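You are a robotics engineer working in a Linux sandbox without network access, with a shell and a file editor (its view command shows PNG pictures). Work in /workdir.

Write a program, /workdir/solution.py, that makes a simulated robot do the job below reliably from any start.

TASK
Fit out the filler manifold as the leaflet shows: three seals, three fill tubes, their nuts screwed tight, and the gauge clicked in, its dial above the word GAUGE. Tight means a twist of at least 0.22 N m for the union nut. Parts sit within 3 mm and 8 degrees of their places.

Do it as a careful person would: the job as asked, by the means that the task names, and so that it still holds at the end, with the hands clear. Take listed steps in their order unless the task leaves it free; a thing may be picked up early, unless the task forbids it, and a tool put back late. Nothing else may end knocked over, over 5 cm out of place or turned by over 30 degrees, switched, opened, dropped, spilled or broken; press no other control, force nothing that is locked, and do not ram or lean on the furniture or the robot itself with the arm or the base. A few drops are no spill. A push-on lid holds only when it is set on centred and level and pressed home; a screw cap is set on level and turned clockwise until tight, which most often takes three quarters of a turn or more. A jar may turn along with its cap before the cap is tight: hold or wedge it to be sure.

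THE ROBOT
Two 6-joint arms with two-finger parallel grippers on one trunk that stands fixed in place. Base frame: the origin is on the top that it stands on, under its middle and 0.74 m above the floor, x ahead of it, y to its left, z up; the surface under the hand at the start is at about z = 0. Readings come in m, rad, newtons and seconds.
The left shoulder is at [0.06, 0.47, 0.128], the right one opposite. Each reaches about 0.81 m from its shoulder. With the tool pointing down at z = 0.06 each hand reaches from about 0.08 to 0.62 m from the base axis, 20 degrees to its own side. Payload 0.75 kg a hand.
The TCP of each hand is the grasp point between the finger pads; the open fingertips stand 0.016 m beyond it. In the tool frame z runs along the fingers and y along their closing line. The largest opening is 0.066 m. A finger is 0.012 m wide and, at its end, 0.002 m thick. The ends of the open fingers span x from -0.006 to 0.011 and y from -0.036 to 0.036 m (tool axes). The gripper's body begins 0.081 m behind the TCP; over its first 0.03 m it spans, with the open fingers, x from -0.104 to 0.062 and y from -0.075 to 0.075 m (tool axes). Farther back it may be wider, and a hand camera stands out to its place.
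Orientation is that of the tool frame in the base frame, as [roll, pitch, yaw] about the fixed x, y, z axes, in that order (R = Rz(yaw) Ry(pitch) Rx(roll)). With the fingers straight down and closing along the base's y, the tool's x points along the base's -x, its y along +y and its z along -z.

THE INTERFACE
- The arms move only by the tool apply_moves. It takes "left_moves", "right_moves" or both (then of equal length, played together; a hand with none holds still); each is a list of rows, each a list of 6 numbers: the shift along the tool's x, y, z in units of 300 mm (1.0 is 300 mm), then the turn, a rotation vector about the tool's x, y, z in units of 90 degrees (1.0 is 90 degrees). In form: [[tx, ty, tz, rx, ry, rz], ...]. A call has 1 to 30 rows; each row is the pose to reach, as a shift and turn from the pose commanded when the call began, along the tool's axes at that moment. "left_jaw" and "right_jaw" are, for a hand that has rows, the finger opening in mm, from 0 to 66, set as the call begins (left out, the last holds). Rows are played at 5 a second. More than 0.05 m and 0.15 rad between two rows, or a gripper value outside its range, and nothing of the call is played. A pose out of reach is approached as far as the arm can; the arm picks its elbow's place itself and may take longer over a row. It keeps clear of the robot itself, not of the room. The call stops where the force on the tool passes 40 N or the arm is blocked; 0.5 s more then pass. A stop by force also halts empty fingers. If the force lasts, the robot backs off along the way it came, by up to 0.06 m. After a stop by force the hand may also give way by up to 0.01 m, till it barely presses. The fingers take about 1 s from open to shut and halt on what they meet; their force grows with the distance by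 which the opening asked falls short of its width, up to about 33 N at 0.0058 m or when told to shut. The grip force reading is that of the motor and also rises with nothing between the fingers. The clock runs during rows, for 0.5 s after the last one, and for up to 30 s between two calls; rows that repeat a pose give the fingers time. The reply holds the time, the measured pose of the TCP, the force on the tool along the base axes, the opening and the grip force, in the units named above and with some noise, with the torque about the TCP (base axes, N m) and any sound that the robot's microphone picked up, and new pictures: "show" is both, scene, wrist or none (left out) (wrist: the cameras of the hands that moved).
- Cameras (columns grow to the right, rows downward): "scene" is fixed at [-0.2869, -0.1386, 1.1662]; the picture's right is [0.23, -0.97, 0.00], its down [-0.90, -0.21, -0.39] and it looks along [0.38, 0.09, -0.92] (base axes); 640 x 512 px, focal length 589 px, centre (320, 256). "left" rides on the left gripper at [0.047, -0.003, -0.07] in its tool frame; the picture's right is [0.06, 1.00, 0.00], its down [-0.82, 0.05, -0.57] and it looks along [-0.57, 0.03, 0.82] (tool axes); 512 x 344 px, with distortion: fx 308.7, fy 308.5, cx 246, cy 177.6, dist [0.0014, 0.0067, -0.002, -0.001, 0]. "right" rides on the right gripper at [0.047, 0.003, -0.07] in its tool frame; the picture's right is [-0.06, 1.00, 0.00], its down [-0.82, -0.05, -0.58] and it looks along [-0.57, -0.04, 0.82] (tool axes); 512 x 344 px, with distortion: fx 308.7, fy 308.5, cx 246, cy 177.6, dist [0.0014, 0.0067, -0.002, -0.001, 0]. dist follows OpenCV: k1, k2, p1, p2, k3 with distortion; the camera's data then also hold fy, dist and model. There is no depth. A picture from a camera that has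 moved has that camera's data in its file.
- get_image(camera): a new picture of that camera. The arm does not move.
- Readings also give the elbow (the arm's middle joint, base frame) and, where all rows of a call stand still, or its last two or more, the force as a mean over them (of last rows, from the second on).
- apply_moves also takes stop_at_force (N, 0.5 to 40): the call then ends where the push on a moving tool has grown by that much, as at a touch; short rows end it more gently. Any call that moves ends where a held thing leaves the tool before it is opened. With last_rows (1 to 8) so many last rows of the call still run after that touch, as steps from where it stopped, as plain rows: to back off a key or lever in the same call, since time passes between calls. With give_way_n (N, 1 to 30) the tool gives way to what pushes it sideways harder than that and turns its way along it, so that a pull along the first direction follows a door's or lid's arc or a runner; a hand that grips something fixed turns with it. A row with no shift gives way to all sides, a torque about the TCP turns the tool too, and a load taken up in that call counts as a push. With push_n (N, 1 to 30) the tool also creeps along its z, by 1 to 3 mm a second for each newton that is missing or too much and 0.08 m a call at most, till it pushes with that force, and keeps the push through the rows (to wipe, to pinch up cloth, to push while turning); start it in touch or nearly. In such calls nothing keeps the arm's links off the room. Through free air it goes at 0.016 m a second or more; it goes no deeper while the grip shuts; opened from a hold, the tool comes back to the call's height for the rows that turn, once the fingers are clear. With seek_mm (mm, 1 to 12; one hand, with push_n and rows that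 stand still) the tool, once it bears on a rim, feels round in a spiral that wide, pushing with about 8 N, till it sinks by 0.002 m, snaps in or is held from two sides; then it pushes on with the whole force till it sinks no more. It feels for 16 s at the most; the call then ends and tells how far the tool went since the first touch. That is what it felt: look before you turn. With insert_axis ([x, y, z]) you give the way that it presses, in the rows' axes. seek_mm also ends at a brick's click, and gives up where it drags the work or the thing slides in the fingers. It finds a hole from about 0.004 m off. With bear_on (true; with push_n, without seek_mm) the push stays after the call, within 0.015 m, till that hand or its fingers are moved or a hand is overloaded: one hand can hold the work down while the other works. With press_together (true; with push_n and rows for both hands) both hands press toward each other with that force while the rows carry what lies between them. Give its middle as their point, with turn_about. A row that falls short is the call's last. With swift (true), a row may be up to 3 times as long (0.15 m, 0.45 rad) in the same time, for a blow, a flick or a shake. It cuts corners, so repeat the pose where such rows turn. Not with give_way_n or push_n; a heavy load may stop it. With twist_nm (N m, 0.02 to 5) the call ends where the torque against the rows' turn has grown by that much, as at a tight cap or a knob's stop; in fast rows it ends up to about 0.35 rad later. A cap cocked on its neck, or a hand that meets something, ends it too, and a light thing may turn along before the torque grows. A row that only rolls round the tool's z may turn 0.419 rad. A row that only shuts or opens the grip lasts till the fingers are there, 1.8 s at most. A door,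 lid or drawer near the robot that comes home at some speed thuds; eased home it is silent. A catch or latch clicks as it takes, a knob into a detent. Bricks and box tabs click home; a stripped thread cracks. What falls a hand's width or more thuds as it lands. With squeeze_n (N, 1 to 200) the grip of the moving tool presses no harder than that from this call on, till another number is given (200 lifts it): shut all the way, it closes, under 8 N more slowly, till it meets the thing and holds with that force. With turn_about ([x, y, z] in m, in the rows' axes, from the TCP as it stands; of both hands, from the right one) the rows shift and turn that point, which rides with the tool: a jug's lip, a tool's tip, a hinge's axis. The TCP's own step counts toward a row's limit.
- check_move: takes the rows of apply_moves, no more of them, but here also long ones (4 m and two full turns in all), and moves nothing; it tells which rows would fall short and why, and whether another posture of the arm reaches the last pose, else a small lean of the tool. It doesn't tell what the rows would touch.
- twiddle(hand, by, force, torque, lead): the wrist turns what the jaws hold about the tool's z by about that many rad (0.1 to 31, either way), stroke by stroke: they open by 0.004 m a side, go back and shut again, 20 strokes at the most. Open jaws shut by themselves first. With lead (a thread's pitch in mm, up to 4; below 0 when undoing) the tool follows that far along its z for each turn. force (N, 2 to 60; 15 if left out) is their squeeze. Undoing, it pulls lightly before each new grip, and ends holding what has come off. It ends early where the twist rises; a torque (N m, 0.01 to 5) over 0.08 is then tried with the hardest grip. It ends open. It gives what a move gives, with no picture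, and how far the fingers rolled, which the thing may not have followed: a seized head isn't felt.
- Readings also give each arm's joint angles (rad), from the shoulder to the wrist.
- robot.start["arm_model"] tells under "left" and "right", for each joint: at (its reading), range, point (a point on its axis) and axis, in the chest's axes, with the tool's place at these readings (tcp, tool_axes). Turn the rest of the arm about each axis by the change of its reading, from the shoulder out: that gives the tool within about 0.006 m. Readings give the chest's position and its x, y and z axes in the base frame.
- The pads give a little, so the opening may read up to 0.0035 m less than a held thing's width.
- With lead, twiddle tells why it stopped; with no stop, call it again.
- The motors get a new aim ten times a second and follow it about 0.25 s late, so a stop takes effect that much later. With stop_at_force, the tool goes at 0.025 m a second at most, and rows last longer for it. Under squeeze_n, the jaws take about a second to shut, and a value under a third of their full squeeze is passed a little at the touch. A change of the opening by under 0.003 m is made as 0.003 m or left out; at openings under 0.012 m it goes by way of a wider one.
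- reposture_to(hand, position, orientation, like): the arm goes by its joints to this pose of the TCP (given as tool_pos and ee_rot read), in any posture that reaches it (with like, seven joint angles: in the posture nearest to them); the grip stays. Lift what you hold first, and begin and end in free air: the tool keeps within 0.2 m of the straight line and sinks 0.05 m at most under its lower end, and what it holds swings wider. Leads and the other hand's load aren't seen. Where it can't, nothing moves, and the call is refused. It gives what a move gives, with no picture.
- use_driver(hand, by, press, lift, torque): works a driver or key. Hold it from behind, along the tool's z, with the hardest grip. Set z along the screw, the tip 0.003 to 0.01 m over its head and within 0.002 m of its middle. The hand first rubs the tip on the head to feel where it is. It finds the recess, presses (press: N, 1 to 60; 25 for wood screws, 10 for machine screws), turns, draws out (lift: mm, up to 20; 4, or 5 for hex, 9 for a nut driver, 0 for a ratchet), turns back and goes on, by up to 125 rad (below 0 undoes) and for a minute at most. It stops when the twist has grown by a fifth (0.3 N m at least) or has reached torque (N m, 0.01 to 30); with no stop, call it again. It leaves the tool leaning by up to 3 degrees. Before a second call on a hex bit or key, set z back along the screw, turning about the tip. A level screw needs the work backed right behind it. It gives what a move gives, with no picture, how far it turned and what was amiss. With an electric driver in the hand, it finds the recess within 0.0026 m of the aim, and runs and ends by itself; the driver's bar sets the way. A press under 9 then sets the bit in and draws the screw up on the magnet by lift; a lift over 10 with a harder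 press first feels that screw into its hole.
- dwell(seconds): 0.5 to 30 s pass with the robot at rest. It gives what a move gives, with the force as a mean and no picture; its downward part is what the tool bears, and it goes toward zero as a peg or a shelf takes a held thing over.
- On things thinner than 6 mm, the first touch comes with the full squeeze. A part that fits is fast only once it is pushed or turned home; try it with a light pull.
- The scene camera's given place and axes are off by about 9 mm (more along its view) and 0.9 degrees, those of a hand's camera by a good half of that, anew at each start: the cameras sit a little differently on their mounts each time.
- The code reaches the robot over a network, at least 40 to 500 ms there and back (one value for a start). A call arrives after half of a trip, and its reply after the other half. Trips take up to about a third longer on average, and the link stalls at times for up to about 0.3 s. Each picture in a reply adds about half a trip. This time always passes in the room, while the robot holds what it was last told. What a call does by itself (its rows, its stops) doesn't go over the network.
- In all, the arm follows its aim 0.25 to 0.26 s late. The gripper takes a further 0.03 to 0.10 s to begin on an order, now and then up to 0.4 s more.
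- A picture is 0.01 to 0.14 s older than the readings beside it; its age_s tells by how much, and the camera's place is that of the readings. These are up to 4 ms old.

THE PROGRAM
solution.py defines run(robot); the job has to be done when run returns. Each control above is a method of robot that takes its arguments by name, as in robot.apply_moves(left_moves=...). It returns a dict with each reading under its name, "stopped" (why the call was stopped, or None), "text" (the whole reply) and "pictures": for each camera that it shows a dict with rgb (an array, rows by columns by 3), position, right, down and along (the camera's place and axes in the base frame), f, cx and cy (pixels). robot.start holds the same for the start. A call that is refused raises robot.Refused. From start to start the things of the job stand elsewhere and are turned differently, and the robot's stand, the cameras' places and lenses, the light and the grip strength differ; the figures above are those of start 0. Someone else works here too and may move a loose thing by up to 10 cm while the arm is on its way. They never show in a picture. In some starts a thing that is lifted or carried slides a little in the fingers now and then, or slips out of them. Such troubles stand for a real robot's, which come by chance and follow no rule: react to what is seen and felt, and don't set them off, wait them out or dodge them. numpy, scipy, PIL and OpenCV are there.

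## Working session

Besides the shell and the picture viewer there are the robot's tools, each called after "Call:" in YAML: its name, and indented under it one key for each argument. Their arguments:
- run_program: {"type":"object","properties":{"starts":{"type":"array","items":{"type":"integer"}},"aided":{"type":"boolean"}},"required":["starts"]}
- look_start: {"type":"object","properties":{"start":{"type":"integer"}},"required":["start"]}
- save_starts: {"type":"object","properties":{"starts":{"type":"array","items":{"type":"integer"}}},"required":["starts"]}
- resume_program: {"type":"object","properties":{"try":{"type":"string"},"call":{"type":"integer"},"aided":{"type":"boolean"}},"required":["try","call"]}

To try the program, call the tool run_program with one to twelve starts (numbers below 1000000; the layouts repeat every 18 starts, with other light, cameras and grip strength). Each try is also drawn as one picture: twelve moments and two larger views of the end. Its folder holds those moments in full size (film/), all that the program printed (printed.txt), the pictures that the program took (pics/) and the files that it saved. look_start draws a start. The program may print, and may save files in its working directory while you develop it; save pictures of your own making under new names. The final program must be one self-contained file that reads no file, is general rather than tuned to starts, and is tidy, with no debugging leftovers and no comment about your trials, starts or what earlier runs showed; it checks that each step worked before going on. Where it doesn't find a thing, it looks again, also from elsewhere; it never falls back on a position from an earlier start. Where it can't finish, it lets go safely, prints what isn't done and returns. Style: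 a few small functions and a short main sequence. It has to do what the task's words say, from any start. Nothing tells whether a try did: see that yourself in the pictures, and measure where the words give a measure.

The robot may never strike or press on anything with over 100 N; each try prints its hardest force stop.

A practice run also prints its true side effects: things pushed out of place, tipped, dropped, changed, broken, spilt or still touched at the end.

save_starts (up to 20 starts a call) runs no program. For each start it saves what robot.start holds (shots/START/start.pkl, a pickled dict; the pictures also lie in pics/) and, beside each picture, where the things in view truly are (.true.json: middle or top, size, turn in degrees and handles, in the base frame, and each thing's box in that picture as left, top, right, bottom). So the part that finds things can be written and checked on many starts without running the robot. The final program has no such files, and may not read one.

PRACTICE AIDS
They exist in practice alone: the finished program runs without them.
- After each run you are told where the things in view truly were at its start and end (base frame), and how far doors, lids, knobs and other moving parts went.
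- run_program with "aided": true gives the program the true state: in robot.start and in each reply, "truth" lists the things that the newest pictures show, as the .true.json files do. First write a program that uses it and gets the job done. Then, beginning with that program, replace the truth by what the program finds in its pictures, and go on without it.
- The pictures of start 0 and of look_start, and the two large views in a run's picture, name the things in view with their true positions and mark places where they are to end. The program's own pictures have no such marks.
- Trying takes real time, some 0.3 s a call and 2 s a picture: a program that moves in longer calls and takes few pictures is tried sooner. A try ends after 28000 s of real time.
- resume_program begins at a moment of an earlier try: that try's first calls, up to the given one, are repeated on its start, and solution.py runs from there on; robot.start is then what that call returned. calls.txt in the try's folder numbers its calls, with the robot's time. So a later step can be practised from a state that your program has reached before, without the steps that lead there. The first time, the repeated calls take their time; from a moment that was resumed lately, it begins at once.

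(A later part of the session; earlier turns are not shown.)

```bash
cd /workdir && cat src/g_handle.py
```

```text
# ---------------------------------------------------------------- planning a carry

# How a part is held: grips (cost, tool pose in its frame), turns that leave it alike, its width and squeeze,
# the point that enters a seat first, and balls (mm) that cover it.
Hold = collections.namedtuple('Hold', 'grips spins width squeeze tip balls')
# Where a part goes: its poses there, how deep its tip goes in, how high the way in begins, and the fixture (edges, pose).
Seat = collections.namedtuple('Seat', 'poses depth over landmark')

PAD = MM * np.array([2.5, 0, 12])
FINGER_END = MM * np.array([(-6, 0, 16), (8.7, 0, 16)])
SPINS = pose(axes=rot(FULL_TURN[::2, None] * Z))
GAP = 0.016
HOVER = 0.04


def raised(T, height):
    return pose(height * Z) @ T


def low_grip(pitch, lowest, yaw=0, pad=PAD):
    """The tool's pose on an upright round part: pads on its axis, fingertips down to the given height."""
    axes = tool_axes(yaw * DEG, pitch * DEG)
    return pose((lowest - ((FINGER_END - pad) @ axes[2]).min()) * Z - axes @ pad, axes)


def round_grips(pitches, lowest, extra_cost=0):
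    return [(abs(pitch) / 60 + extra_cost, low_grip(pitch, lowest)) for pitch in pitches]


GAUGE_TIP = MM * np.array([54, 0, 12])
ON_ITS_PLUG = pose(axes=rot(Y * np.pi / 2)) @ pose(-GAUGE_TIP)
GAUGE_BALLS = [(0, 0, 12, 27), (32, 0, 12, 10), (48, 0, 12, 6)]

PITCHES = (0, 12, -12, 24, -24, 34, -34, -46)
# A nut that lies on its side or upside down is taken round its middle, from any direction.
NUT_GRIPS = [*round_grips(PITCHES, 4 * MM), *round_grips(PITCHES, 11 * MM, 0.3),
             *[(1.2 + abs(pitch) / 300, pose(0.012 * Z, tool_axes(0, pitch * DEG)) @ pose(-PAD))
               for pitch in (46, 57, 68, 90, 125, 135, 143, 180, -90, -125, -135, -143)]]
# The gauge is taken by its rim, from its back or from its dial, or by its faces.
RIM_GRIPS = [(abs(pitch - 20) / 150 + abs(skew) / 80 + back / 600, side @ low_grip(pitch, 3.5 * MM, skew + back + 180 * (pitch < 0), PAD - 7 * MM * Z))
             for pitch in (17, 24, 11, 30, 36, 0, -20, -30, -38, -46) for skew in (0, 18, -18, 36, -36) for back in (0, 180)
             for side in (pose(), pose(0.024 * Z, rot(np.pi * X)))]
FACE_GRIPS = [(abs(pitch + 38) / 60, inv(ON_ITS_PLUG) @ pose(0.054 * Z, tool_axes(yaw * DEG, pitch * DEG)) @ pose(-PAD + 7 * MM * Z))
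              for pitch in (-38, -30, -46) for yaw in (90, -90)]

SEAL_HOLD = Hold(round_grips(PITCHES, 3 * MM) + round_grips((46, 57), 3 * MM, 1), SPINS, 0.024, 6, 0 * Z, [(0, 0, 5, 12)])
NUT_HOLD = Hold(NUT_GRIPS, SPINS, 0.04, 20, 0.02 * Z, [(0, 0, 15, 20)])
TUBE_HOLD = Hold([(abs(pitch - 64) / 60, low_grip(pitch, 0.1425)) for pitch in (64, 57, 71, 78)], SPINS, 0.012, 200, 0 * Z,
                 [(0, 0, z, 7) for z in range(5, 140, 15)])
GAUGE_BY_RIM = Hold(RIM_GRIPS, pose()[None], 0.05, 200, GAUGE_TIP, GAUGE_BALLS)
GAUGE_BY_FACES = Hold(FACE_GRIPS, pose()[None], 0.024, 200, GAUGE_TIP, GAUGE_BALLS)


def from_above(tools):
    return tools[..., 2, 2] < -0.15


def merit(station, arm, tools, top, width, but):
    """How good each tool pose is for going straight up to a height and down: free of things and within reach."""
    tips = np.vstack([FINGER_END + way * width / 2 * Y for way in (1, -1)])
    worst = np.where(from_above(tools) & (apply(tools, tips)[..., 2].min(-1) > -2.5 * MM), 0, -np.inf)
    table, *solids = station.solids(arm, but, other_arm=False)
    for height in (0, top, top / 2):
        if np.isinf(worst).all():
            break
        q = arm.joints(raised(tools, height))
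        body = (apply(raised(tools, height), HAND_BALLS[:, :3])[..., 2] - HAND_BALLS[:, 3]).min(-1)
        score = 2 * np.minimum(arm.slack(q) - 0.25, 0) + 1.5 * np.minimum(q[:, 2] - 0.95, 0) - 2 * np.abs(tools[:, 2, 1])
        ok = (arm.slack(q) > 0.02) & np.isfinite(worst)
        room = np.minimum(arm.clearance(q[ok], solids + placed(pose(-0.015 * Z), [table]), width, NO_BALLS), body[ok])
        score[ok] += np.where(room > 0.003, 60 * np.minimum(room - 0.015, 0), -np.inf)
        worst = np.where(ok, np.minimum(worst, score), -np.inf)
    for T in station.mishaps:
        worst -= 0.5 * np.exp(-(norm(turn_of(inv(T) @ tools)) / 0.4) ** 2) * (norm(tools[:, :2, 3] - T[:2, 3]) < 0.03)
    return worst


def rise_of(part):
    return max(part.seat.over if part.seat else 0, HOVER)


def carries(station, part, hold, sources, seat):
    """For each arm and grip, the merits of taking the part at each source pose to each pose of the seat."""
    width = min(hold.width + GAP, OPEN)
    for arm, (cost, grip) in itertools.product(station.arms, hold.grips):
        first = merit(station, arm, sources @ grip, rise_of(part), width, part)
        if np.isfinite(first.max()):
            second = merit(station, arm, seat.poses @ grip, max(seat.over, HOVER), width, part)
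            way = norm(arm.joints(sources @ grip)[:, None] - arm.joints(seat.poses @ grip))
            yield arm, grip, first[:, None] + second - cost - 0.04 * way


def plan_carry(station, parts, hold, seat):
    """The best choice of part, arm, grip and pose in the seat; the part's frame is spun to suit the grip."""
    best, plan = -np.inf, None
    for part in parts:
        for arm, grip, merits in carries(station, part, hold, part.pose @ hold.spins, seat):
            i, j = np.unravel_index(np.argmax(merits), merits.shape)
            if merits[i, j] > best:
                best, plan = merits[i, j], (part, arm, grip, part.pose @ hold.spins[i], seat.poses[j])
    if plan is None:
        return None
    part, arm, grip, part.pose, goal = plan
    note('plan', part.model.name, best, arm.name, 'pitch', np.arcsin((part.pose @ grip)[2, 0]) / DEG, arm.joints(part.pose @ grip), arm.joints(goal @ grip))
    return part, arm, grip, goal


def good_sources(station, part, hold, poses, seat):
    """Those of the poses, which lie alike, from which the part could best be taken to the seat."""
    grips = [(cost, grip) for cost, grip in hold.grips if (poses[0] @ grip)[2, 2] < -0.6 and from_above(seat.poses[0] @ grip)]
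    plain = hold._replace(grips=sorted(grips, key=lambda grip: grip[0])[:8])
    merits = np.max([np.full(len(poses), -np.inf)] + [merits.max(1) for _, _, merits in carries(station, part, plain, poses, seat)], 0)
    best = np.argsort(-merits)[:40]
    return poses[best[merits[best] > merits[best[0]] - 0.4]]


def halfway_seats(station, part, hold, seat):
    """For each way of lying, free places on the bench from which the part could be taken to the seat."""
    for lie in LIES[part.model.name]:
        poses = station.manifold @ flat_pose(*RANDOM.uniform([-0.16, -0.42, -np.pi], [0.18, 0.3, np.pi], (900, 3)).T) @ lie.rest
        balls = MM * np.array(hold.balls)
        gaps = distance(apply(poses, balls[:, :3]), station.solids(station.left, part, False)[1:]) - balls[:, 3]
        poses = good_sources(station, part, hold, poses[gaps.min(1) > 0.02 + hold.width / 2], seat)
        if len(poses):
            yield Seat((poses[:, None] @ hold.spins[::3]).reshape(-1, 4, 4), 0, HOVER, None)


# ---------------------------------------------------------------- carrying

HOPS = np.vstack([0 * X, 0 * X, circle((0, 0, 0), 2.2, 5)[[0, 2, 4, 1, 3]]])


def look_again(station, part, hold, view):
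    """Corrects a part's place from a close view, and gives how far it was off; a part that is gone is forgotten."""
    lie = lie_of(part.model, part.pose)
    spread = np.array([2 * MM, 2 * MM, 1.2 * MM, 0.01, 0.01, 0.15] if part.seat and part.model is GAUGE else lie.spread)
    T, share = fit_part([view], lie, part.pose, spread)
    if share < 0.6:
        farther, better = fit_part([view], lie, part.pose, spread * [2.5, 2.5, 1, 1, 1, 1])
        T, share = (farther, better) if better > share + 0.15 else (T, share)
    agreed = view.agreement(lie.marks, T).mean() if lie is part.model and not part.seat else 1
    note('again', part.model.name, share, agreed, to_twist(inv(part.pose) @ T) / MM)
    if share < (0.35 if part.seat else 0.5) or agreed < 0.45:
        station.parts.remove(part)
        station.lost = part.middle()
        note_parts(station, view)
        raise Trouble(f'the {part.model.name} is not where it was')
    moved, part.pose = norm(middle(lie, T) - part.middle()), T
    return moved


def holds(arm, hold):
    return -0.006 < arm.width - hold.width < 0.004


def drift(station, views, seat):
    """How far from its known place the hand camera sees the seat."""
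    if seat.landmark is None:
        return 0 * X
    edges, T = seat.landmark
    mouth = inv(T) @ pose(seat.poses[0, :3, 3] + seat.depth * Z)
    others = [solid for part in station.parts if norm(part.pose[:3, 3] - T[:3, 3]) > 5 * MM for solid in part.solids()]
    seen, share, covariance = fit_edges([(view.without(others), edges) for view in views], T, [0.8 * MM, 0.8 * MM, 0.15 * MM] + [0.003] * 3, (4, 3, 2.5), mouth)
    shift = (seen @ mouth - T @ mouth)[:3, 3]
    note('drift', share, shift / MM, np.sqrt(np.diag(covariance))[:3] / MM)
    return shift * (share > 0.55 and norm(shift) < 2 * MM)


def sink(arm, put, tip, until, pushes, step=3.5 * MM):
    """Lowers the held part in short steps, with the next push at each stall; says whether it got down to that height above its place."""
    stalls = 0
    while stalls < len(pushes) and (height := arm.miss(put, tip)[2]) > until:
        arm.nudge(raised(put, height - step), tip, push=pushes[stalls])
        stalls = stalls + 1 if arm.miss(put, tip)[2] > height - step / 4 else 0
        note('  sink', arm.miss(put, tip) / MM, arm.reply[arm.name + '_ft_force'])
    return stalls < len(pushes)


class Carry:
    """One arm's hold on one part; held is the part's pose in the tool's frame."""

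    def __init__(self, station, arm, part, hold):
        self.station, self.arm, self.part, self.hold = station, arm, part, hold
        self.opening, self.held = min(hold.width + GAP, OPEN), None

    def take(self, grip):
        station, arm, part = self.station, self.arm, self.part
        station.take_turn(arm)
        for _ in range(3):
            view = station.look(arm, arm.joints(raised(part.pose @ grip, HOVER)), jaw=self.opening)
            if look_again(station, part, self.hold, view) < 0.006:
                break
        note_parts(station, view)
        if np.isinf(merit(station, arm, part.pose @ grip[None], rise_of(part), self.opening, part)[0]):
            raise Trouble(f'something is in the way of the {part.model.name}')
        arm.glide(raised(part.pose @ grip, 0.02), rest=2, show='wrist')
        look_again(station, part, self.hold, arm.view())
        arm.glide(raised(part.pose @ grip, 0.006))
        arm.settle(part.pose @ grip, PAD, 0.8 * MM, 5)
        arm.hold(8, jaw=0, squeeze_n=self.hold.squeeze)
        note('shut', arm.width, arm.miss(part.pose @ grip, PAD) / MM)
        if not holds(arm, self.hold):
            arm.hold(6, jaw=self.opening)
            raise Trouble(f'the fingers missed the {part.model.name}')
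        # The pads centre and square the part; only what lies in their plane stays as it was.
        off = to_twist(pose(-PAD) @ inv(arm.tool()) @ part.pose @ grip @ pose(PAD)) * [1, 0, 1, 0, 1, 0]
        self.held = pose(PAD) @ from_twist(off) @ pose(-PAD) @ inv(grip)
        self.bear()
        station.parts.remove(part)

    def lift(self, height):
        """Straight up: clear of where the part was, and on to the height at which it travels if the arm can."""
        arm, start = self.arm, self.arm.tool()
        path = arm.line(start, raised(start, max(height - self.part.pose[2, 3], rise_of(self.part))), 0.012)
        needed = arm.tool(path)[:, 2, 3] < start[2, 3] + rise_of(self.part) + 0.006
        free = (arm.slack(path) > 0.02) & (arm.clearance(path, self.station.solids(arm)) > 0.005)
        arm.follow(path[np.logical_and.accumulate(needed | free)])

    def measure(self, edges):
        """Finds the part's pose in the tool's frame from the newest picture; gives the picture with the part masked."""
        arm, held, view, best = self.arm, self.held, self.arm.view(), 0.33
        if not holds(arm, self.hold):
            raise Trouble(f'the {self.part.model.name} slipped out')
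        shares = []
        for slide, wide in ((0.6, False), (1, True), (3, True)):
            spread = [3 * MM * slide, 0.7 * MM, 3 * MM * slide, 0.012, 0.05 * slide, 0.012]
            T, share, _ = fit_edges([(view, edges)], arm.tool() @ held, spread, (8, 4, 2.5), inv(held) @ pose(PAD), wide)
            shares.append(round(float(share), 2))
            if share > best + 0.07:
                self.held, best = inv(arm.tool()) @ T, share
            if best > 0.85:
                break
        note('in hand', shares, to_twist(pose(-PAD) @ self.held @ inv(held) @ pose(PAD)) / MM, 'w', arm.width, 'TRUE', true_in_hand(arm, self.part, self.held), keep(arm, self.part, held))
        self.bear()
        return view.without(placed(arm.tool() @ self.held, self.part.model.solids))

    def bear(self):
        balls = MM * np.array(self.hold.balls)
        self.arm.load = np.c_[apply(self.held, balls[:, :3]), balls[:, 3]]

    def sight_tip(self, over):
        """Measures a held tube beside its seat, where its far end shows against the bare bench."""
        station, arm = self.station, self.arm
        tools = pose(np.vstack([circle((0, 0, 0), radius, 12) for radius in (50, 70, 90, 120)])) @ over
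        eyes, tips = (tools @ arm.eye)[:, None, :3, 3], (tools @ self.held)[:, None, :3, 3]
        behind = tips + (tips - eyes) * tips[..., 2:] / (eyes - tips)[..., 2:] * np.linspace(0, 1, 12)[:, None]
        q, solids = arm.joints(tools), station.solids(arm)
        bare = np.minimum(distance(behind, solids[1:]).min(1), 0.03)
        good = (arm.slack(q) > 0.03) & (arm.clearance(q, solids) > 0.012)
        station.look(arm, q[np.argmax(np.where(good, 100 * bare - norm(q - arm.joints(over)), -np.inf))])
        return self.measure(whole_tube_edges)

    def aim(self, seat, goal):
        """Brings the part over the seat and measures both, anew if it has slid; gives the tool's pose at which it would be home."""
        station, arm, long = self.station, self.arm, self.hold is TUBE_HOLD and seat.depth > 0
        for _ in range(3):
            views = [self.sight_tip(raised(goal @ inv(self.held), seat.over))] if long else []
            before = self.held
            station.look(arm, arm.joints(raised(goal @ inv(self.held), seat.over)))
            views.append(self.measure(lie_of(self.part.model, goal).edges))
            slide = to_twist(pose(-PAD) @ self.held @ inv(before) @ pose(PAD))
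            if long and norm(slide[:3]) < MM and norm(slide[3:]) < DEG:
                self.held = before
                break
            if not long and norm(slide[:3]) < 2 * MM and norm(slide[3:]) < 2.5 * DEG:
                break
        return pose(drift(station, views, seat)) @ goal @ inv(self.held)

    def set_in(self, seat, goal):
        """Lowers the part into the seat, trying round about where it lands on the rim; gives the tool's pose at home."""
        arm = self.arm
        for hop in HOPS:
            put = pose(hop) @ self.aim(seat, goal)
            tip = apply(self.held, self.hold.tip[None])[0]
            arm.glide(raised(put, seat.depth + 8 * MM))
            arm.settle(raised(put, seat.depth + 3.5 * MM), tip, 0.6 * MM, 6)
            if not seat.depth:
                arm.nudge(raised(put, -2 * MM), tip, push=2)
                return put
            if sink(arm, put, tip, seat.depth - 8 * MM, (0, 0.3, 1)):
                break
            note('landed on the rim', hop / MM)
            arm.glide(raised(arm.tool(), 0.012))
        else:
            raise Trouble(f'the {self.part.model.name} did not go in')
        for height in np.arange(seat.depth - 0.02, 0.005, -0.02):
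            arm.glide(raised(put, height), step=0.005, push=0)
            note('  down', arm.miss(put, tip) / MM, arm.reply[arm.name + '_ft_force'])
            if not sink(arm, put, tip, height + 0.006, (1, 2, 4)):
                break
        else:
            sink(arm, put, tip, 0.006, (0, 1, 2, 4))
            sink(arm, put, tip, -1 * MM, (0.5, 1.5))
        note('down', arm.miss(put, tip) / MM)
        if arm.miss(put, tip)[2] > 0.007:
            raise Trouble(f'the {self.part.model.name} stuck on its way in')
        return put

    def let_go(self):
        self.station.parts.append(self.part)
        self.arm.load = NO_BALLS
        self.arm.hold(5, jaw=min(self.hold.width + GAP * 0.75, OPEN))
        self.arm.glide(raised(self.arm.tool(), HOVER - 0.005), rest=2, show='wrist')

    def give_up(self, seat, goal):
        """Returns the part to where it was taken; one that has slipped out is expected in the seat that it was over."""
        station, arm, part = self.station, self.arm, self.part
        arm.hold(4, show='wrist')
        arm.view()
        now = arm.tool() @ self.held
        station.lost = middle(part.model, now)
        if holds(arm, self.hold):
            station.mishaps.append(arm.tool())
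            height = max(part.pose[2, 3] + rise_of(part), goal[2, 3] + seat.over)
            arm.glide(raised(arm.tool(), max(height - now[2, 3], 0)), step=0.006)
            self.set_in(part.seat or Seat(part.pose[None], 0, HOVER, None), part.pose)
            return self.let_go()
        if seat.landmark and norm(station.lost[:2] - middle(part.model, goal)[:2]) < 0.025:
            part.pose, part.seat = goal, seat
        if part.seat and norm((station.lost - part.middle())[:2]) < 0.025:
            station.parts.append(part)


def carry(station, parts, hold, seat, finish=None):
    """Takes one of the parts to the seat, and gives it and the arm, which ends just above it."""
    plan = plan_carry(station, parts, hold, seat)
    if plan is None:
        for part in parts:
            part.doubtful = part.seat is None
        raise Trouble(f'no arm can carry the {parts[0].model.name}')
    part, arm, grip, goal = plan
    job = Carry(station, arm, part, hold)
    job.take(grip)
    try:
        job.lift(goal[2, 3] + seat.over)
        put = job.set_in(seat, goal)
        if finish:
            finish(arm, put)
    except Trouble as trouble:
        note('carry trouble', trouble, arm.width)
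        job.give_up(seat, goal)
        raise
    part.pose, part.seat = goal, seat if seat.landmark else None
    job.let_go()
    return part, arm


def bring(station, parts, hold, seat, finish=None):
    """Carries a part to the seat, by way of a free place on the bench where no grip serves for the whole way."""
    if plan_carry(station, parts, hold, seat) is None:
        for halfway in halfway_seats(station, parts[0], hold, seat):
            if plan_carry(station, parts, hold, halfway):
                parts = [carry(station, parts, hold, halfway)[0]]
                break
    return carry(station, parts, hold, seat, finish)
```

```bash
cd /workdir && cat src/d_models.py
```

```text
# ---------------------------------------------------------------- the station and its parts

# Marks and edges are what pictures show of a thing. Step and yaws are how it is sought, and spread is how unsure that
# leaves it, in the base's axes. Rest is its pose as it lies at the origin.
Model = collections.namedtuple('Model', 'name marks edges solids step yaws spread rest',
                               defaults=[(4 * MM, 4 * MM, 1.2 * MM, 1e-4, 1e-4, 1e-4), np.eye(4)])
FULL_TURN = np.arange(-180, 180, 5) * DEG
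HALF_TURN = np.arange(-90, 90, 3) * DEG

PORTS = MM * np.array([(0, 75, 150), (0, 0, 150), (0, -75, 150)])
SOCKET = MM * np.array([0, -145, 160])

MANIFOLD_SOLIDS = [
    box((-50, 50), (-189.6, 149.6), (0, 7.4)), box((-25, 25), (-175, 135), (105.7, 137.5)),
    rod((0, -160, 0), (0, -160, 110), 10), rod((0, 120, 0), (0, 120, 110), 10),
    rod((0, 135, 123), (0, 152, 123), 13), rod((0, 152, 123), (0, 158, 123), 26), rod((0, -145, 137), (0, -145, 160), 10.8),
    *[rod((0, y, 137), (0, y, 150), 15) for y in (75, 0, -75)]]
MANIFOLD_MARKS = np.vstack([
    marks(BRASS, MM * np.array([0, -152, 160])), marks(LIGHT, MM * grid([0], [38, -110, -38, 110], [137.5])),
    marks(DARK, PORTS - 0.003 * Z), marks(BRASS, circle((0, -145, 160), 7.5, 4)),
    marks(LIGHT, MM * grid([-17, 17], [-165, -110, -38, 38, 110], [137.5]))])
MANIFOLD_EDGES = np.vstack([
    level_outline((-25.1, 25.1), (-175, 135), 137.5, RED, (8, 40)),
    level_outline((-49.9, 49.9), (-189.6, 149.6), 7.4, RED, (10, 30)),
    ring_edge((0, -145, 160.1), 10.8, YELLOWISH, 24)])
MANIFOLD_HOLES = np.vstack([ring_edge((0, -145, 159.2), 4.8, YELLOWISH, 12, hole=True),
                            *[ring_edge((0, y, 147.3), 6.8, GREY, 12, hole=True) for y in (75, 0, -75)]])
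MANIFOLD_FRONT = np.vstack([
    line_edge((-25.1, -175, 105.7), (-25.1, 135, 105.7), RED, 30),
    *[outline_edge([(-25.1, y + w, 115.3), (-25.1, y - w, 115.3), (-25.1, y - w, 126.8), (-25.1, y + w, 126.8)], RED, (4, 2))
      for y, w in ((75, 20.1), (0, 20.1), (-75, 20.1), (-145, 18.1))]])

WALL = box((390, 900), (-1500, 1500), (0, 1200))
# The bench top, and the room round the robot's mast and feet that it keeps its hands out of.
ROBOT_SOLIDS = [
    box((-2000, 2000), (-2000, 2000), (-100, 0)), rod((0, 0, 0), (0, 0, 55), 53), rod((0, 0, 0), (-8, 0, 100), 40),
    rod((0, 0, 60), (-200, 0, 610), 40),
    *[solid for y in (470, -470) for solid in (rod((60, y, 0), (60, y, 26), 128), rod((60, y, 0), (60, y, 92), 120),
                                               rod((60, y, 0), (60, y, 170), 70), box((-160, 60), (y - 85, y + 85), (0, 90)))]]


def manifold_edges(eye):
    front = MANIFOLD_FRONT if (-0.025 - eye[0]) > 0.25 * norm(eye - PORTS[1]) else MANIFOLD_FRONT[:0]
    edges = np.vstack([MANIFOLD_EDGES, front])
    near_lip = (edges[:, 6] == YELLOWISH) & (((edges[:, :3] - SOCKET) * (eye - SOCKET))[:, :2].sum(1) > 0)
    return np.vstack([edges[in_sight(eye, edges[:, :3], MANIFOLD_SOLIDS) & ~near_lip], MANIFOLD_HOLES])


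MANIFOLD = Model('manifold', MANIFOLD_MARKS, manifold_edges, MANIFOLD_SOLIDS, 0.004, np.arange(-180, 180, 3) * DEG)


def finger_edges(width):
    sides = []
    for side in (1, -1):
        corners = (FINGER_OUTLINE + Y * width / 2)[::-side] * [1, side, 1] / MM
        sides += [line_edge(a, b, BACKDROP, count) for a, b, count in zip(corners, corners[1:], (14, 5, 14))]
    return np.vstack(sides)


def visible(edges, solids):
    return lambda eye: edges[in_sight(eye, edges[:, :3], solids)]


RACK_SOLIDS = [box((-110, 110), (-35, 35), (0, 4.6)), box((-88, 88), (-18, 18), (0, 50.3))]
RACK_HOLES = MM * grid([-65, 0, 65], [0], [5.5])
RACK = Model('tube rack', np.vstack([
    marks(LIGHT, MM * grid([32, -32], [0], [50])), marks(LIGHT, MM * grid([-80, 80], [-10, 10], [50])),
    marks(LIGHT, MM * grid([-75, 0, 75], [-29, 29], [4])), marks(LIGHT, MM * grid([-103, 103], [0], [4])),
    marks(TABLE, MM * grid([-90, -30, 30, 90], [-47, 47], [0])), marks(TABLE, MM * grid([-121, 121], [-20, 20], [0]))]),
    visible(np.vstack([level_outline((-110.2, 110.2), (-35.2, 35.2), 4.6, RED, (20, 8)),
                       level_outline((-88, 88), (-18, 18), 50.3, RED, (20, 6))]), RACK_SOLIDS), RACK_SOLIDS, 0.005, HALF_TURN)

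STAND_SOLIDS = [box((-35, 35), (-35, 35), (0, 5)), rod((0, 0, 0), (0, 0, 30.5), 16)]
STAND = Model('gauge stand', np.vstack([
    marks(DARK, MM * np.array([0, 0, 29])), marks(LIGHT, circle((0, 0, 30), 11, 6)),
    marks(PALE, level_outline((-30, 30), (-30, 30), 5, RED, [4])[:, :3]), marks(TABLE, circle((0, 0, 0), 50, 8))]),
    visible(np.vstack([level_outline((-34.5, 34.5), (-34.5, 34.5), 4.7, RED, [8]), ring_edge((0, 0, 30.6), 5.3, GREY, 8, hole=True)]),
            STAND_SOLIDS), STAND_SOLIDS, 0.002, HALF_TURN[:30:2])

# The leaflet's frame is on its lower edge; it leans back toward +x.
LEAFLET_FACE = pose(axes=rot(29 * DEG * Y))
LEAFLET = Model('leaflet', np.vstack([
    marks(LIGHT, MM * np.array([6, 0, 10])), marks(TABLE, MM * grid([-14], [0, 70, -70], [0])),
    marks(LIGHT, MM * grid([6], [70, -70, 140, -140, 200, -200], [10])), marks(TABLE, MM * grid([-14], [140, -140, 200, -200], [0])),
    marks(LIGHT, apply(LEAFLET_FACE, MM * grid([0], [-200, -100, 0, 100, 200], [60, 140]))),
    marks(TABLE, MM * grid([0, 15], [-228, 228], [0]))]),
    lambda eye: outline_edge([(14, 210, 25), (0, 210, 0), (0, -210, 0), (14, -210, 25)], RED, (4, 30, 4, 0)),
    [box((0, 195), (-215, 215), (0, 6)), *placed(LEAFLET_FACE, [box((-2, 30), (-215, 215), (0, 305))]),
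     box((100, 195), (-215, 215), (0, 170))], 0.008, HALF_TURN[12:-12])


def seal_edges(eye):
    outline = silhouette(lathe((11, 0.6), (12, 1.8), (12, 9.5), (11.3, 10)), eye, BLUISH, 40)
    return np.vstack([outline, near_side(ring_edge((0, 0, 10), 6.8, BLUISH, 20, hole=True), eye)])


def seal_top_edges(eye):
    """Without the foot, which a port mirrors."""
    edges = seal_edges(eye)
    return edges[edges[:, 2] > 5 * MM]


SEAL = Model('seal', np.vstack([marks(BLUE, circle((0, 0, 10), 9.5, 8)), marks(BLUE, circle((0, 0, 5), 9.5, 4))]),
             seal_edges, [rod((0, 0, 0), (0, 0, 10), 12)], 0.002, [0])

NUT = Model('nut', np.vstack([marks(PALE, circle((0, 0, 24), 13, 4)), marks(DARK, circle((0, 0, 24), 2, 3)),
                              marks(PALE, circle((0, 0, 24), 16, 6)), marks(TABLE, circle((0, 0, 12), 36, 8))]),
            lambda eye: np.vstack([ring_edge((0, 0, 24), 19.4, RED, 32), near_side(ring_edge((0, 0, 24), 7, RED, 20, hole=True), eye)]),
            [rod((0, 0, 0), (0, 0, 24), 20)], 0.002, [0])

# A tube's frame is at its lower end.
TUBE_SOLIDS = [rod((0, 0, 0), (0, 0, 165), 6), rod((0, 0, 136), (0, 0, 139), 12)]
TUBE_TOP = np.vstack([ring_edge((0, 0, 165), 3.95, GREY, 16, hole=True), ring_edge((0, 0, 165), 5.15, GREY, 20)])


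def tube_edges(eye):
    """The flat ring at the top; it is the surest thing to see of a standing tube."""
    return TUBE_TOP


def whole_tube_edges(eye):
    side = 6.2 * np.cross(Z, eye) / np.hypot(*eye[:2])
    low = np.vstack([near_side(ring_edge((0, 0, 0.5), 5.9, ANY, 32), eye),
                     *[line_edge(way * side + 3 * Z, way * side + 70 * Z, ANY, 12) for way in (1, -1)]])
    hidden = distance(eye + (low[:, :3] - eye) * ((eye[2] - 0.1375) / (eye[2] - low[:, 2:3])), TUBE_SOLIDS[1:]) < 0.7 * MM
    return np.vstack([TUBE_TOP, low[~hidden]])


TUBE = Model('tube', None, tube_edges, TUBE_SOLIDS, 0.003, None, (3 * MM, 3 * MM, 0.4 * MM, 1e-4, 1e-4, 1e-4))

# The gauge's frame is under the middle of its case as it lies on its dial, with the stem toward +x.
ALONG_STEM = pose(12 * MM * Z, rot(Y * np.pi / 2))
GAUGE_SOLIDS = [rod((0, 0, 0), (0, 0, 24), 25), rod((24, 0, 12), (39, 0, 12), 8.5), rod((39, 0, 12), (54, 0, 12), 4)]
GAUGE_BODIES = [(lathe((25.2, 0), (25.2, 5.5), (24.9, 23.2), (24.2, 24)), BACKDROP, 48),
                (apply(ALONG_STEM, np.vstack([circle((0, 0, z), 9.8, 6) for z in (23, 39)])[:, [1, 0, 2]]), YELLOWISH, 30),
                (apply(ALONG_STEM, lathe((4, 39), (4, 52), (2.6, 54))), YELLOWISH, 24)]


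def gauge_edges(eye):
    """The outlines of case, hexagon and plug, and the line between the dark case and its bright bezel."""
    bezel = near_side(ring_edge((0, 0, 5.5), 25, GREY, 48, hole=True), eye)
    found = [bezel[in_sight(eye, bezel[:, :3], GAUGE_SOLIDS) & (np.hypot(*eye[:2]) > abs(eye[2]))]]
    for i, (points, channel, count) in enumerate(GAUGE_BODIES):
        edges = silhouette(points, eye, channel, count, dark=i == 0)
        behind = edges[:, :3] + 0.012 * (edges[:, :3] - eye) / norm(edges[:, :3] - eye)[:, None]
        edges[(edges[:, 2] < 5.5 * MM) & (i == 0), 6] = ANY
        found.append(edges[in_sight(eye, behind, GAUGE_SOLIDS[:i] + GAUGE_SOLIDS[i + 1:])])
    return np.vstack(found)


GAUGE = Model('gauge', np.vstack([
    marks(BRASS, MM * np.array([(44, 0, 13), (36, 0, 16)])), marks(PLAIN, circle((0, 0, 24), 19, 8)),
    marks(BRASS, MM * np.array([(33, 5, 16), (33, -5, 16), (41, 0, 13), (47, 0, 13), (51, 0, 12)])),
    marks(TABLE, MM * np.array([(48, 14, 12), (48, -14, 12), (-42, 0, 12)]))]),
    gauge_edges, GAUGE_SOLIDS, 0.002, FULL_TURN, (4 * MM, 4 * MM, 2 * MM, 0.05, 0.05, 0.12))


def lying(model, axes, height, yaws, edges, *groups):
    """A model as it lies in another way: turned, with its middle at a height in mm, and with marks round that middle."""
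    rest = pose(height * MM * Z, axes) @ inv(model.solids[0][0])
    found = np.vstack(groups)
    return model._replace(marks=np.c_[apply(inv(rest), found[:, :3]), found[:, 3]], edges=edges, yaws=yaws, rest=rest,
                          spread=(4 * MM, 4 * MM, 1.2 * MM, 0.01, 0.01, 0.08 if len(yaws) > 1 else 1e-4))


def nut_mouth_edges(eye):
    return np.vstack([ring_edge((0, 0, 0), 19.6, RED, 32, hole=True), ring_edge((0, 0, 0), 16.2, GREY, 32)])


def nut_side_edges(eye):
    outline = silhouette(lathe((19.2, 0), (20, 2), (20, 19), (19.4, 24)), eye, RED, 40)
    slant = (eye[2] - 0.012) / norm(eye)
    end = ring_edge((0, 0, 24), 7, ANY, 20) if slant > 0 else ring_edge((0, 0, 0), 16.2, ANY, 20)
    return np.vstack([outline, end]) if abs(slant) > 0.3 else outline


def seal_side_edges(eye):
    return silhouette(lathe((11.3, 0), (12, 0.6), (12, 9.5), (11.3, 10)), eye, BLUISH, 40)


def tube_side_edges(eye):
    pieces = [(lathe((5, 0), (6, 5), (6, 136)), 44), (lathe((12, 136), (12, 139)), 36), (lathe((6, 139), (6, 164), (5.2, 165)), 20)]
    edges = np.vstack([silhouette(points, eye, ANY, count) for points, count in pieces])
    behind = edges[:, :3] + 0.03 * (edges[:, :3] - eye) / norm(edges[:, :3] - eye)[:, None]
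    return edges[in_sight(eye, behind, [(frame, size - [0, 0, 0, 0.7 * MM]) for frame, size in TUBE_SOLIDS])]


def dial_edges(eye):
    return gauge_edges(eye)


# The ways in which each kind of part may lie on the bench; one that has fallen may have come to rest in any of them.
LIES = {
    'seal': [SEAL, lying(SEAL, rot(90 * DEG * Y), 12, HALF_TURN[::4], seal_side_edges,
                         marks(BLUE, MM * grid([0, 3, -3], [0], [23])), marks(BLUE, MM * grid([3, -3], [9, -9], [16])))],
    'nut': [NUT, lying(NUT, rot(np.pi * Y), 12, [0], nut_mouth_edges, marks(PALE, circle((0, 0, 24), 18, 3)),
                       marks(TABLE, circle((0, 0, 12), 36, 7)), marks(PALE, circle((0, 0, 24), 18, 8)), marks(PLAIN, circle((0, 0, 22), 8, 4))),
            lying(NUT, rot(90 * DEG * Y), 20, HALF_TURN[::3], nut_side_edges, marks(PALE, MM * grid([0, 8, -8], [0], [34])),
                  marks(TABLE, MM * grid([0], [28, -28], [20])), marks(TABLE, MM * grid([27, -27], [0], [20])),
                  marks(PALE, MM * grid([0, 8, -8], [11, -11], [34])))],
    'tube': [lying(TUBE, rot(87.4 * DEG * Y), 9.6, FULL_TURN, tube_side_edges,
                         marks(PALE, MM * np.array([(55, 0, 14), (0, 0, 12), (-65, 0, 9)])), marks(TABLE, MM * grid([0], [15, -15], [10])),
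                         marks(PALE, MM * np.array([(75, 0, 15), (30, 0, 13), (-30, 0, 11), (55, 9, 14), (55, -9, 14)])),
                         marks(TABLE, MM * grid([-60, 30, 75], [16, -16], [10])), marks(TABLE, MM * grid([-93, 93], [0], [10])))],
    'gauge': [GAUGE, lying(GAUGE, rot(np.pi * X), 12, FULL_TURN, dial_edges, GAUGE.marks[:2], marks(LIGHT, circle((0, 0, 23), 15, 8)), GAUGE.marks[10:]),
              *[lying(GAUGE, rot(23 * DEG * Y) @ rot(way * 90 * DEG * X), 25, FULL_TURN, gauge_edges,
                      marks(BRASS, MM * np.array([(41, 0, 9), (31, 0, 16), (47, 0, 6), (30, 5, 14), (30, -5, 14)])),
                      marks(PLAIN, MM * grid([-17, 0, 15], [-7, 7], [36])), marks(TABLE, MM * grid([-10, 45], [-24, 24], [12])))
                for way in (1, -1)]]}


def lie_of(model, T):
    """The model that suits the way in which a part is turned."""
    return min([model, *LIES[model.name]], key=lambda lie: abs(lie.rest[2, 2] - T[2, 2]))


def middle(model, T):
    return (T @ model.solids[0][0])[..., :3, 3]


def fit_part(views, model, T, spread, reaches=(6, 4, 2.5), wide=True):
    """Like fit_edges, with the spread in the base's axes about the part's middle."""
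    return fit_edges([(view, model.edges) for view in views], T, spread, reaches, inv(T) @ pose(middle(model, T)), wide)[:2]


class Part:
    """A part that lies loose (seat None), or stands in a seat; how a doubtful one lies has yet to be examined."""

    def __init__(self, model, T, seat=None, doubtful=False):
        self.model, self.pose, self.seat, self.doubtful = model, T, seat, doubtful
        self.fitted, self.turned = False, 0

    def solids(self):
        return placed(self.pose, self.model.solids)

    def middle(self):
        return middle(self.model, self.pose)
```

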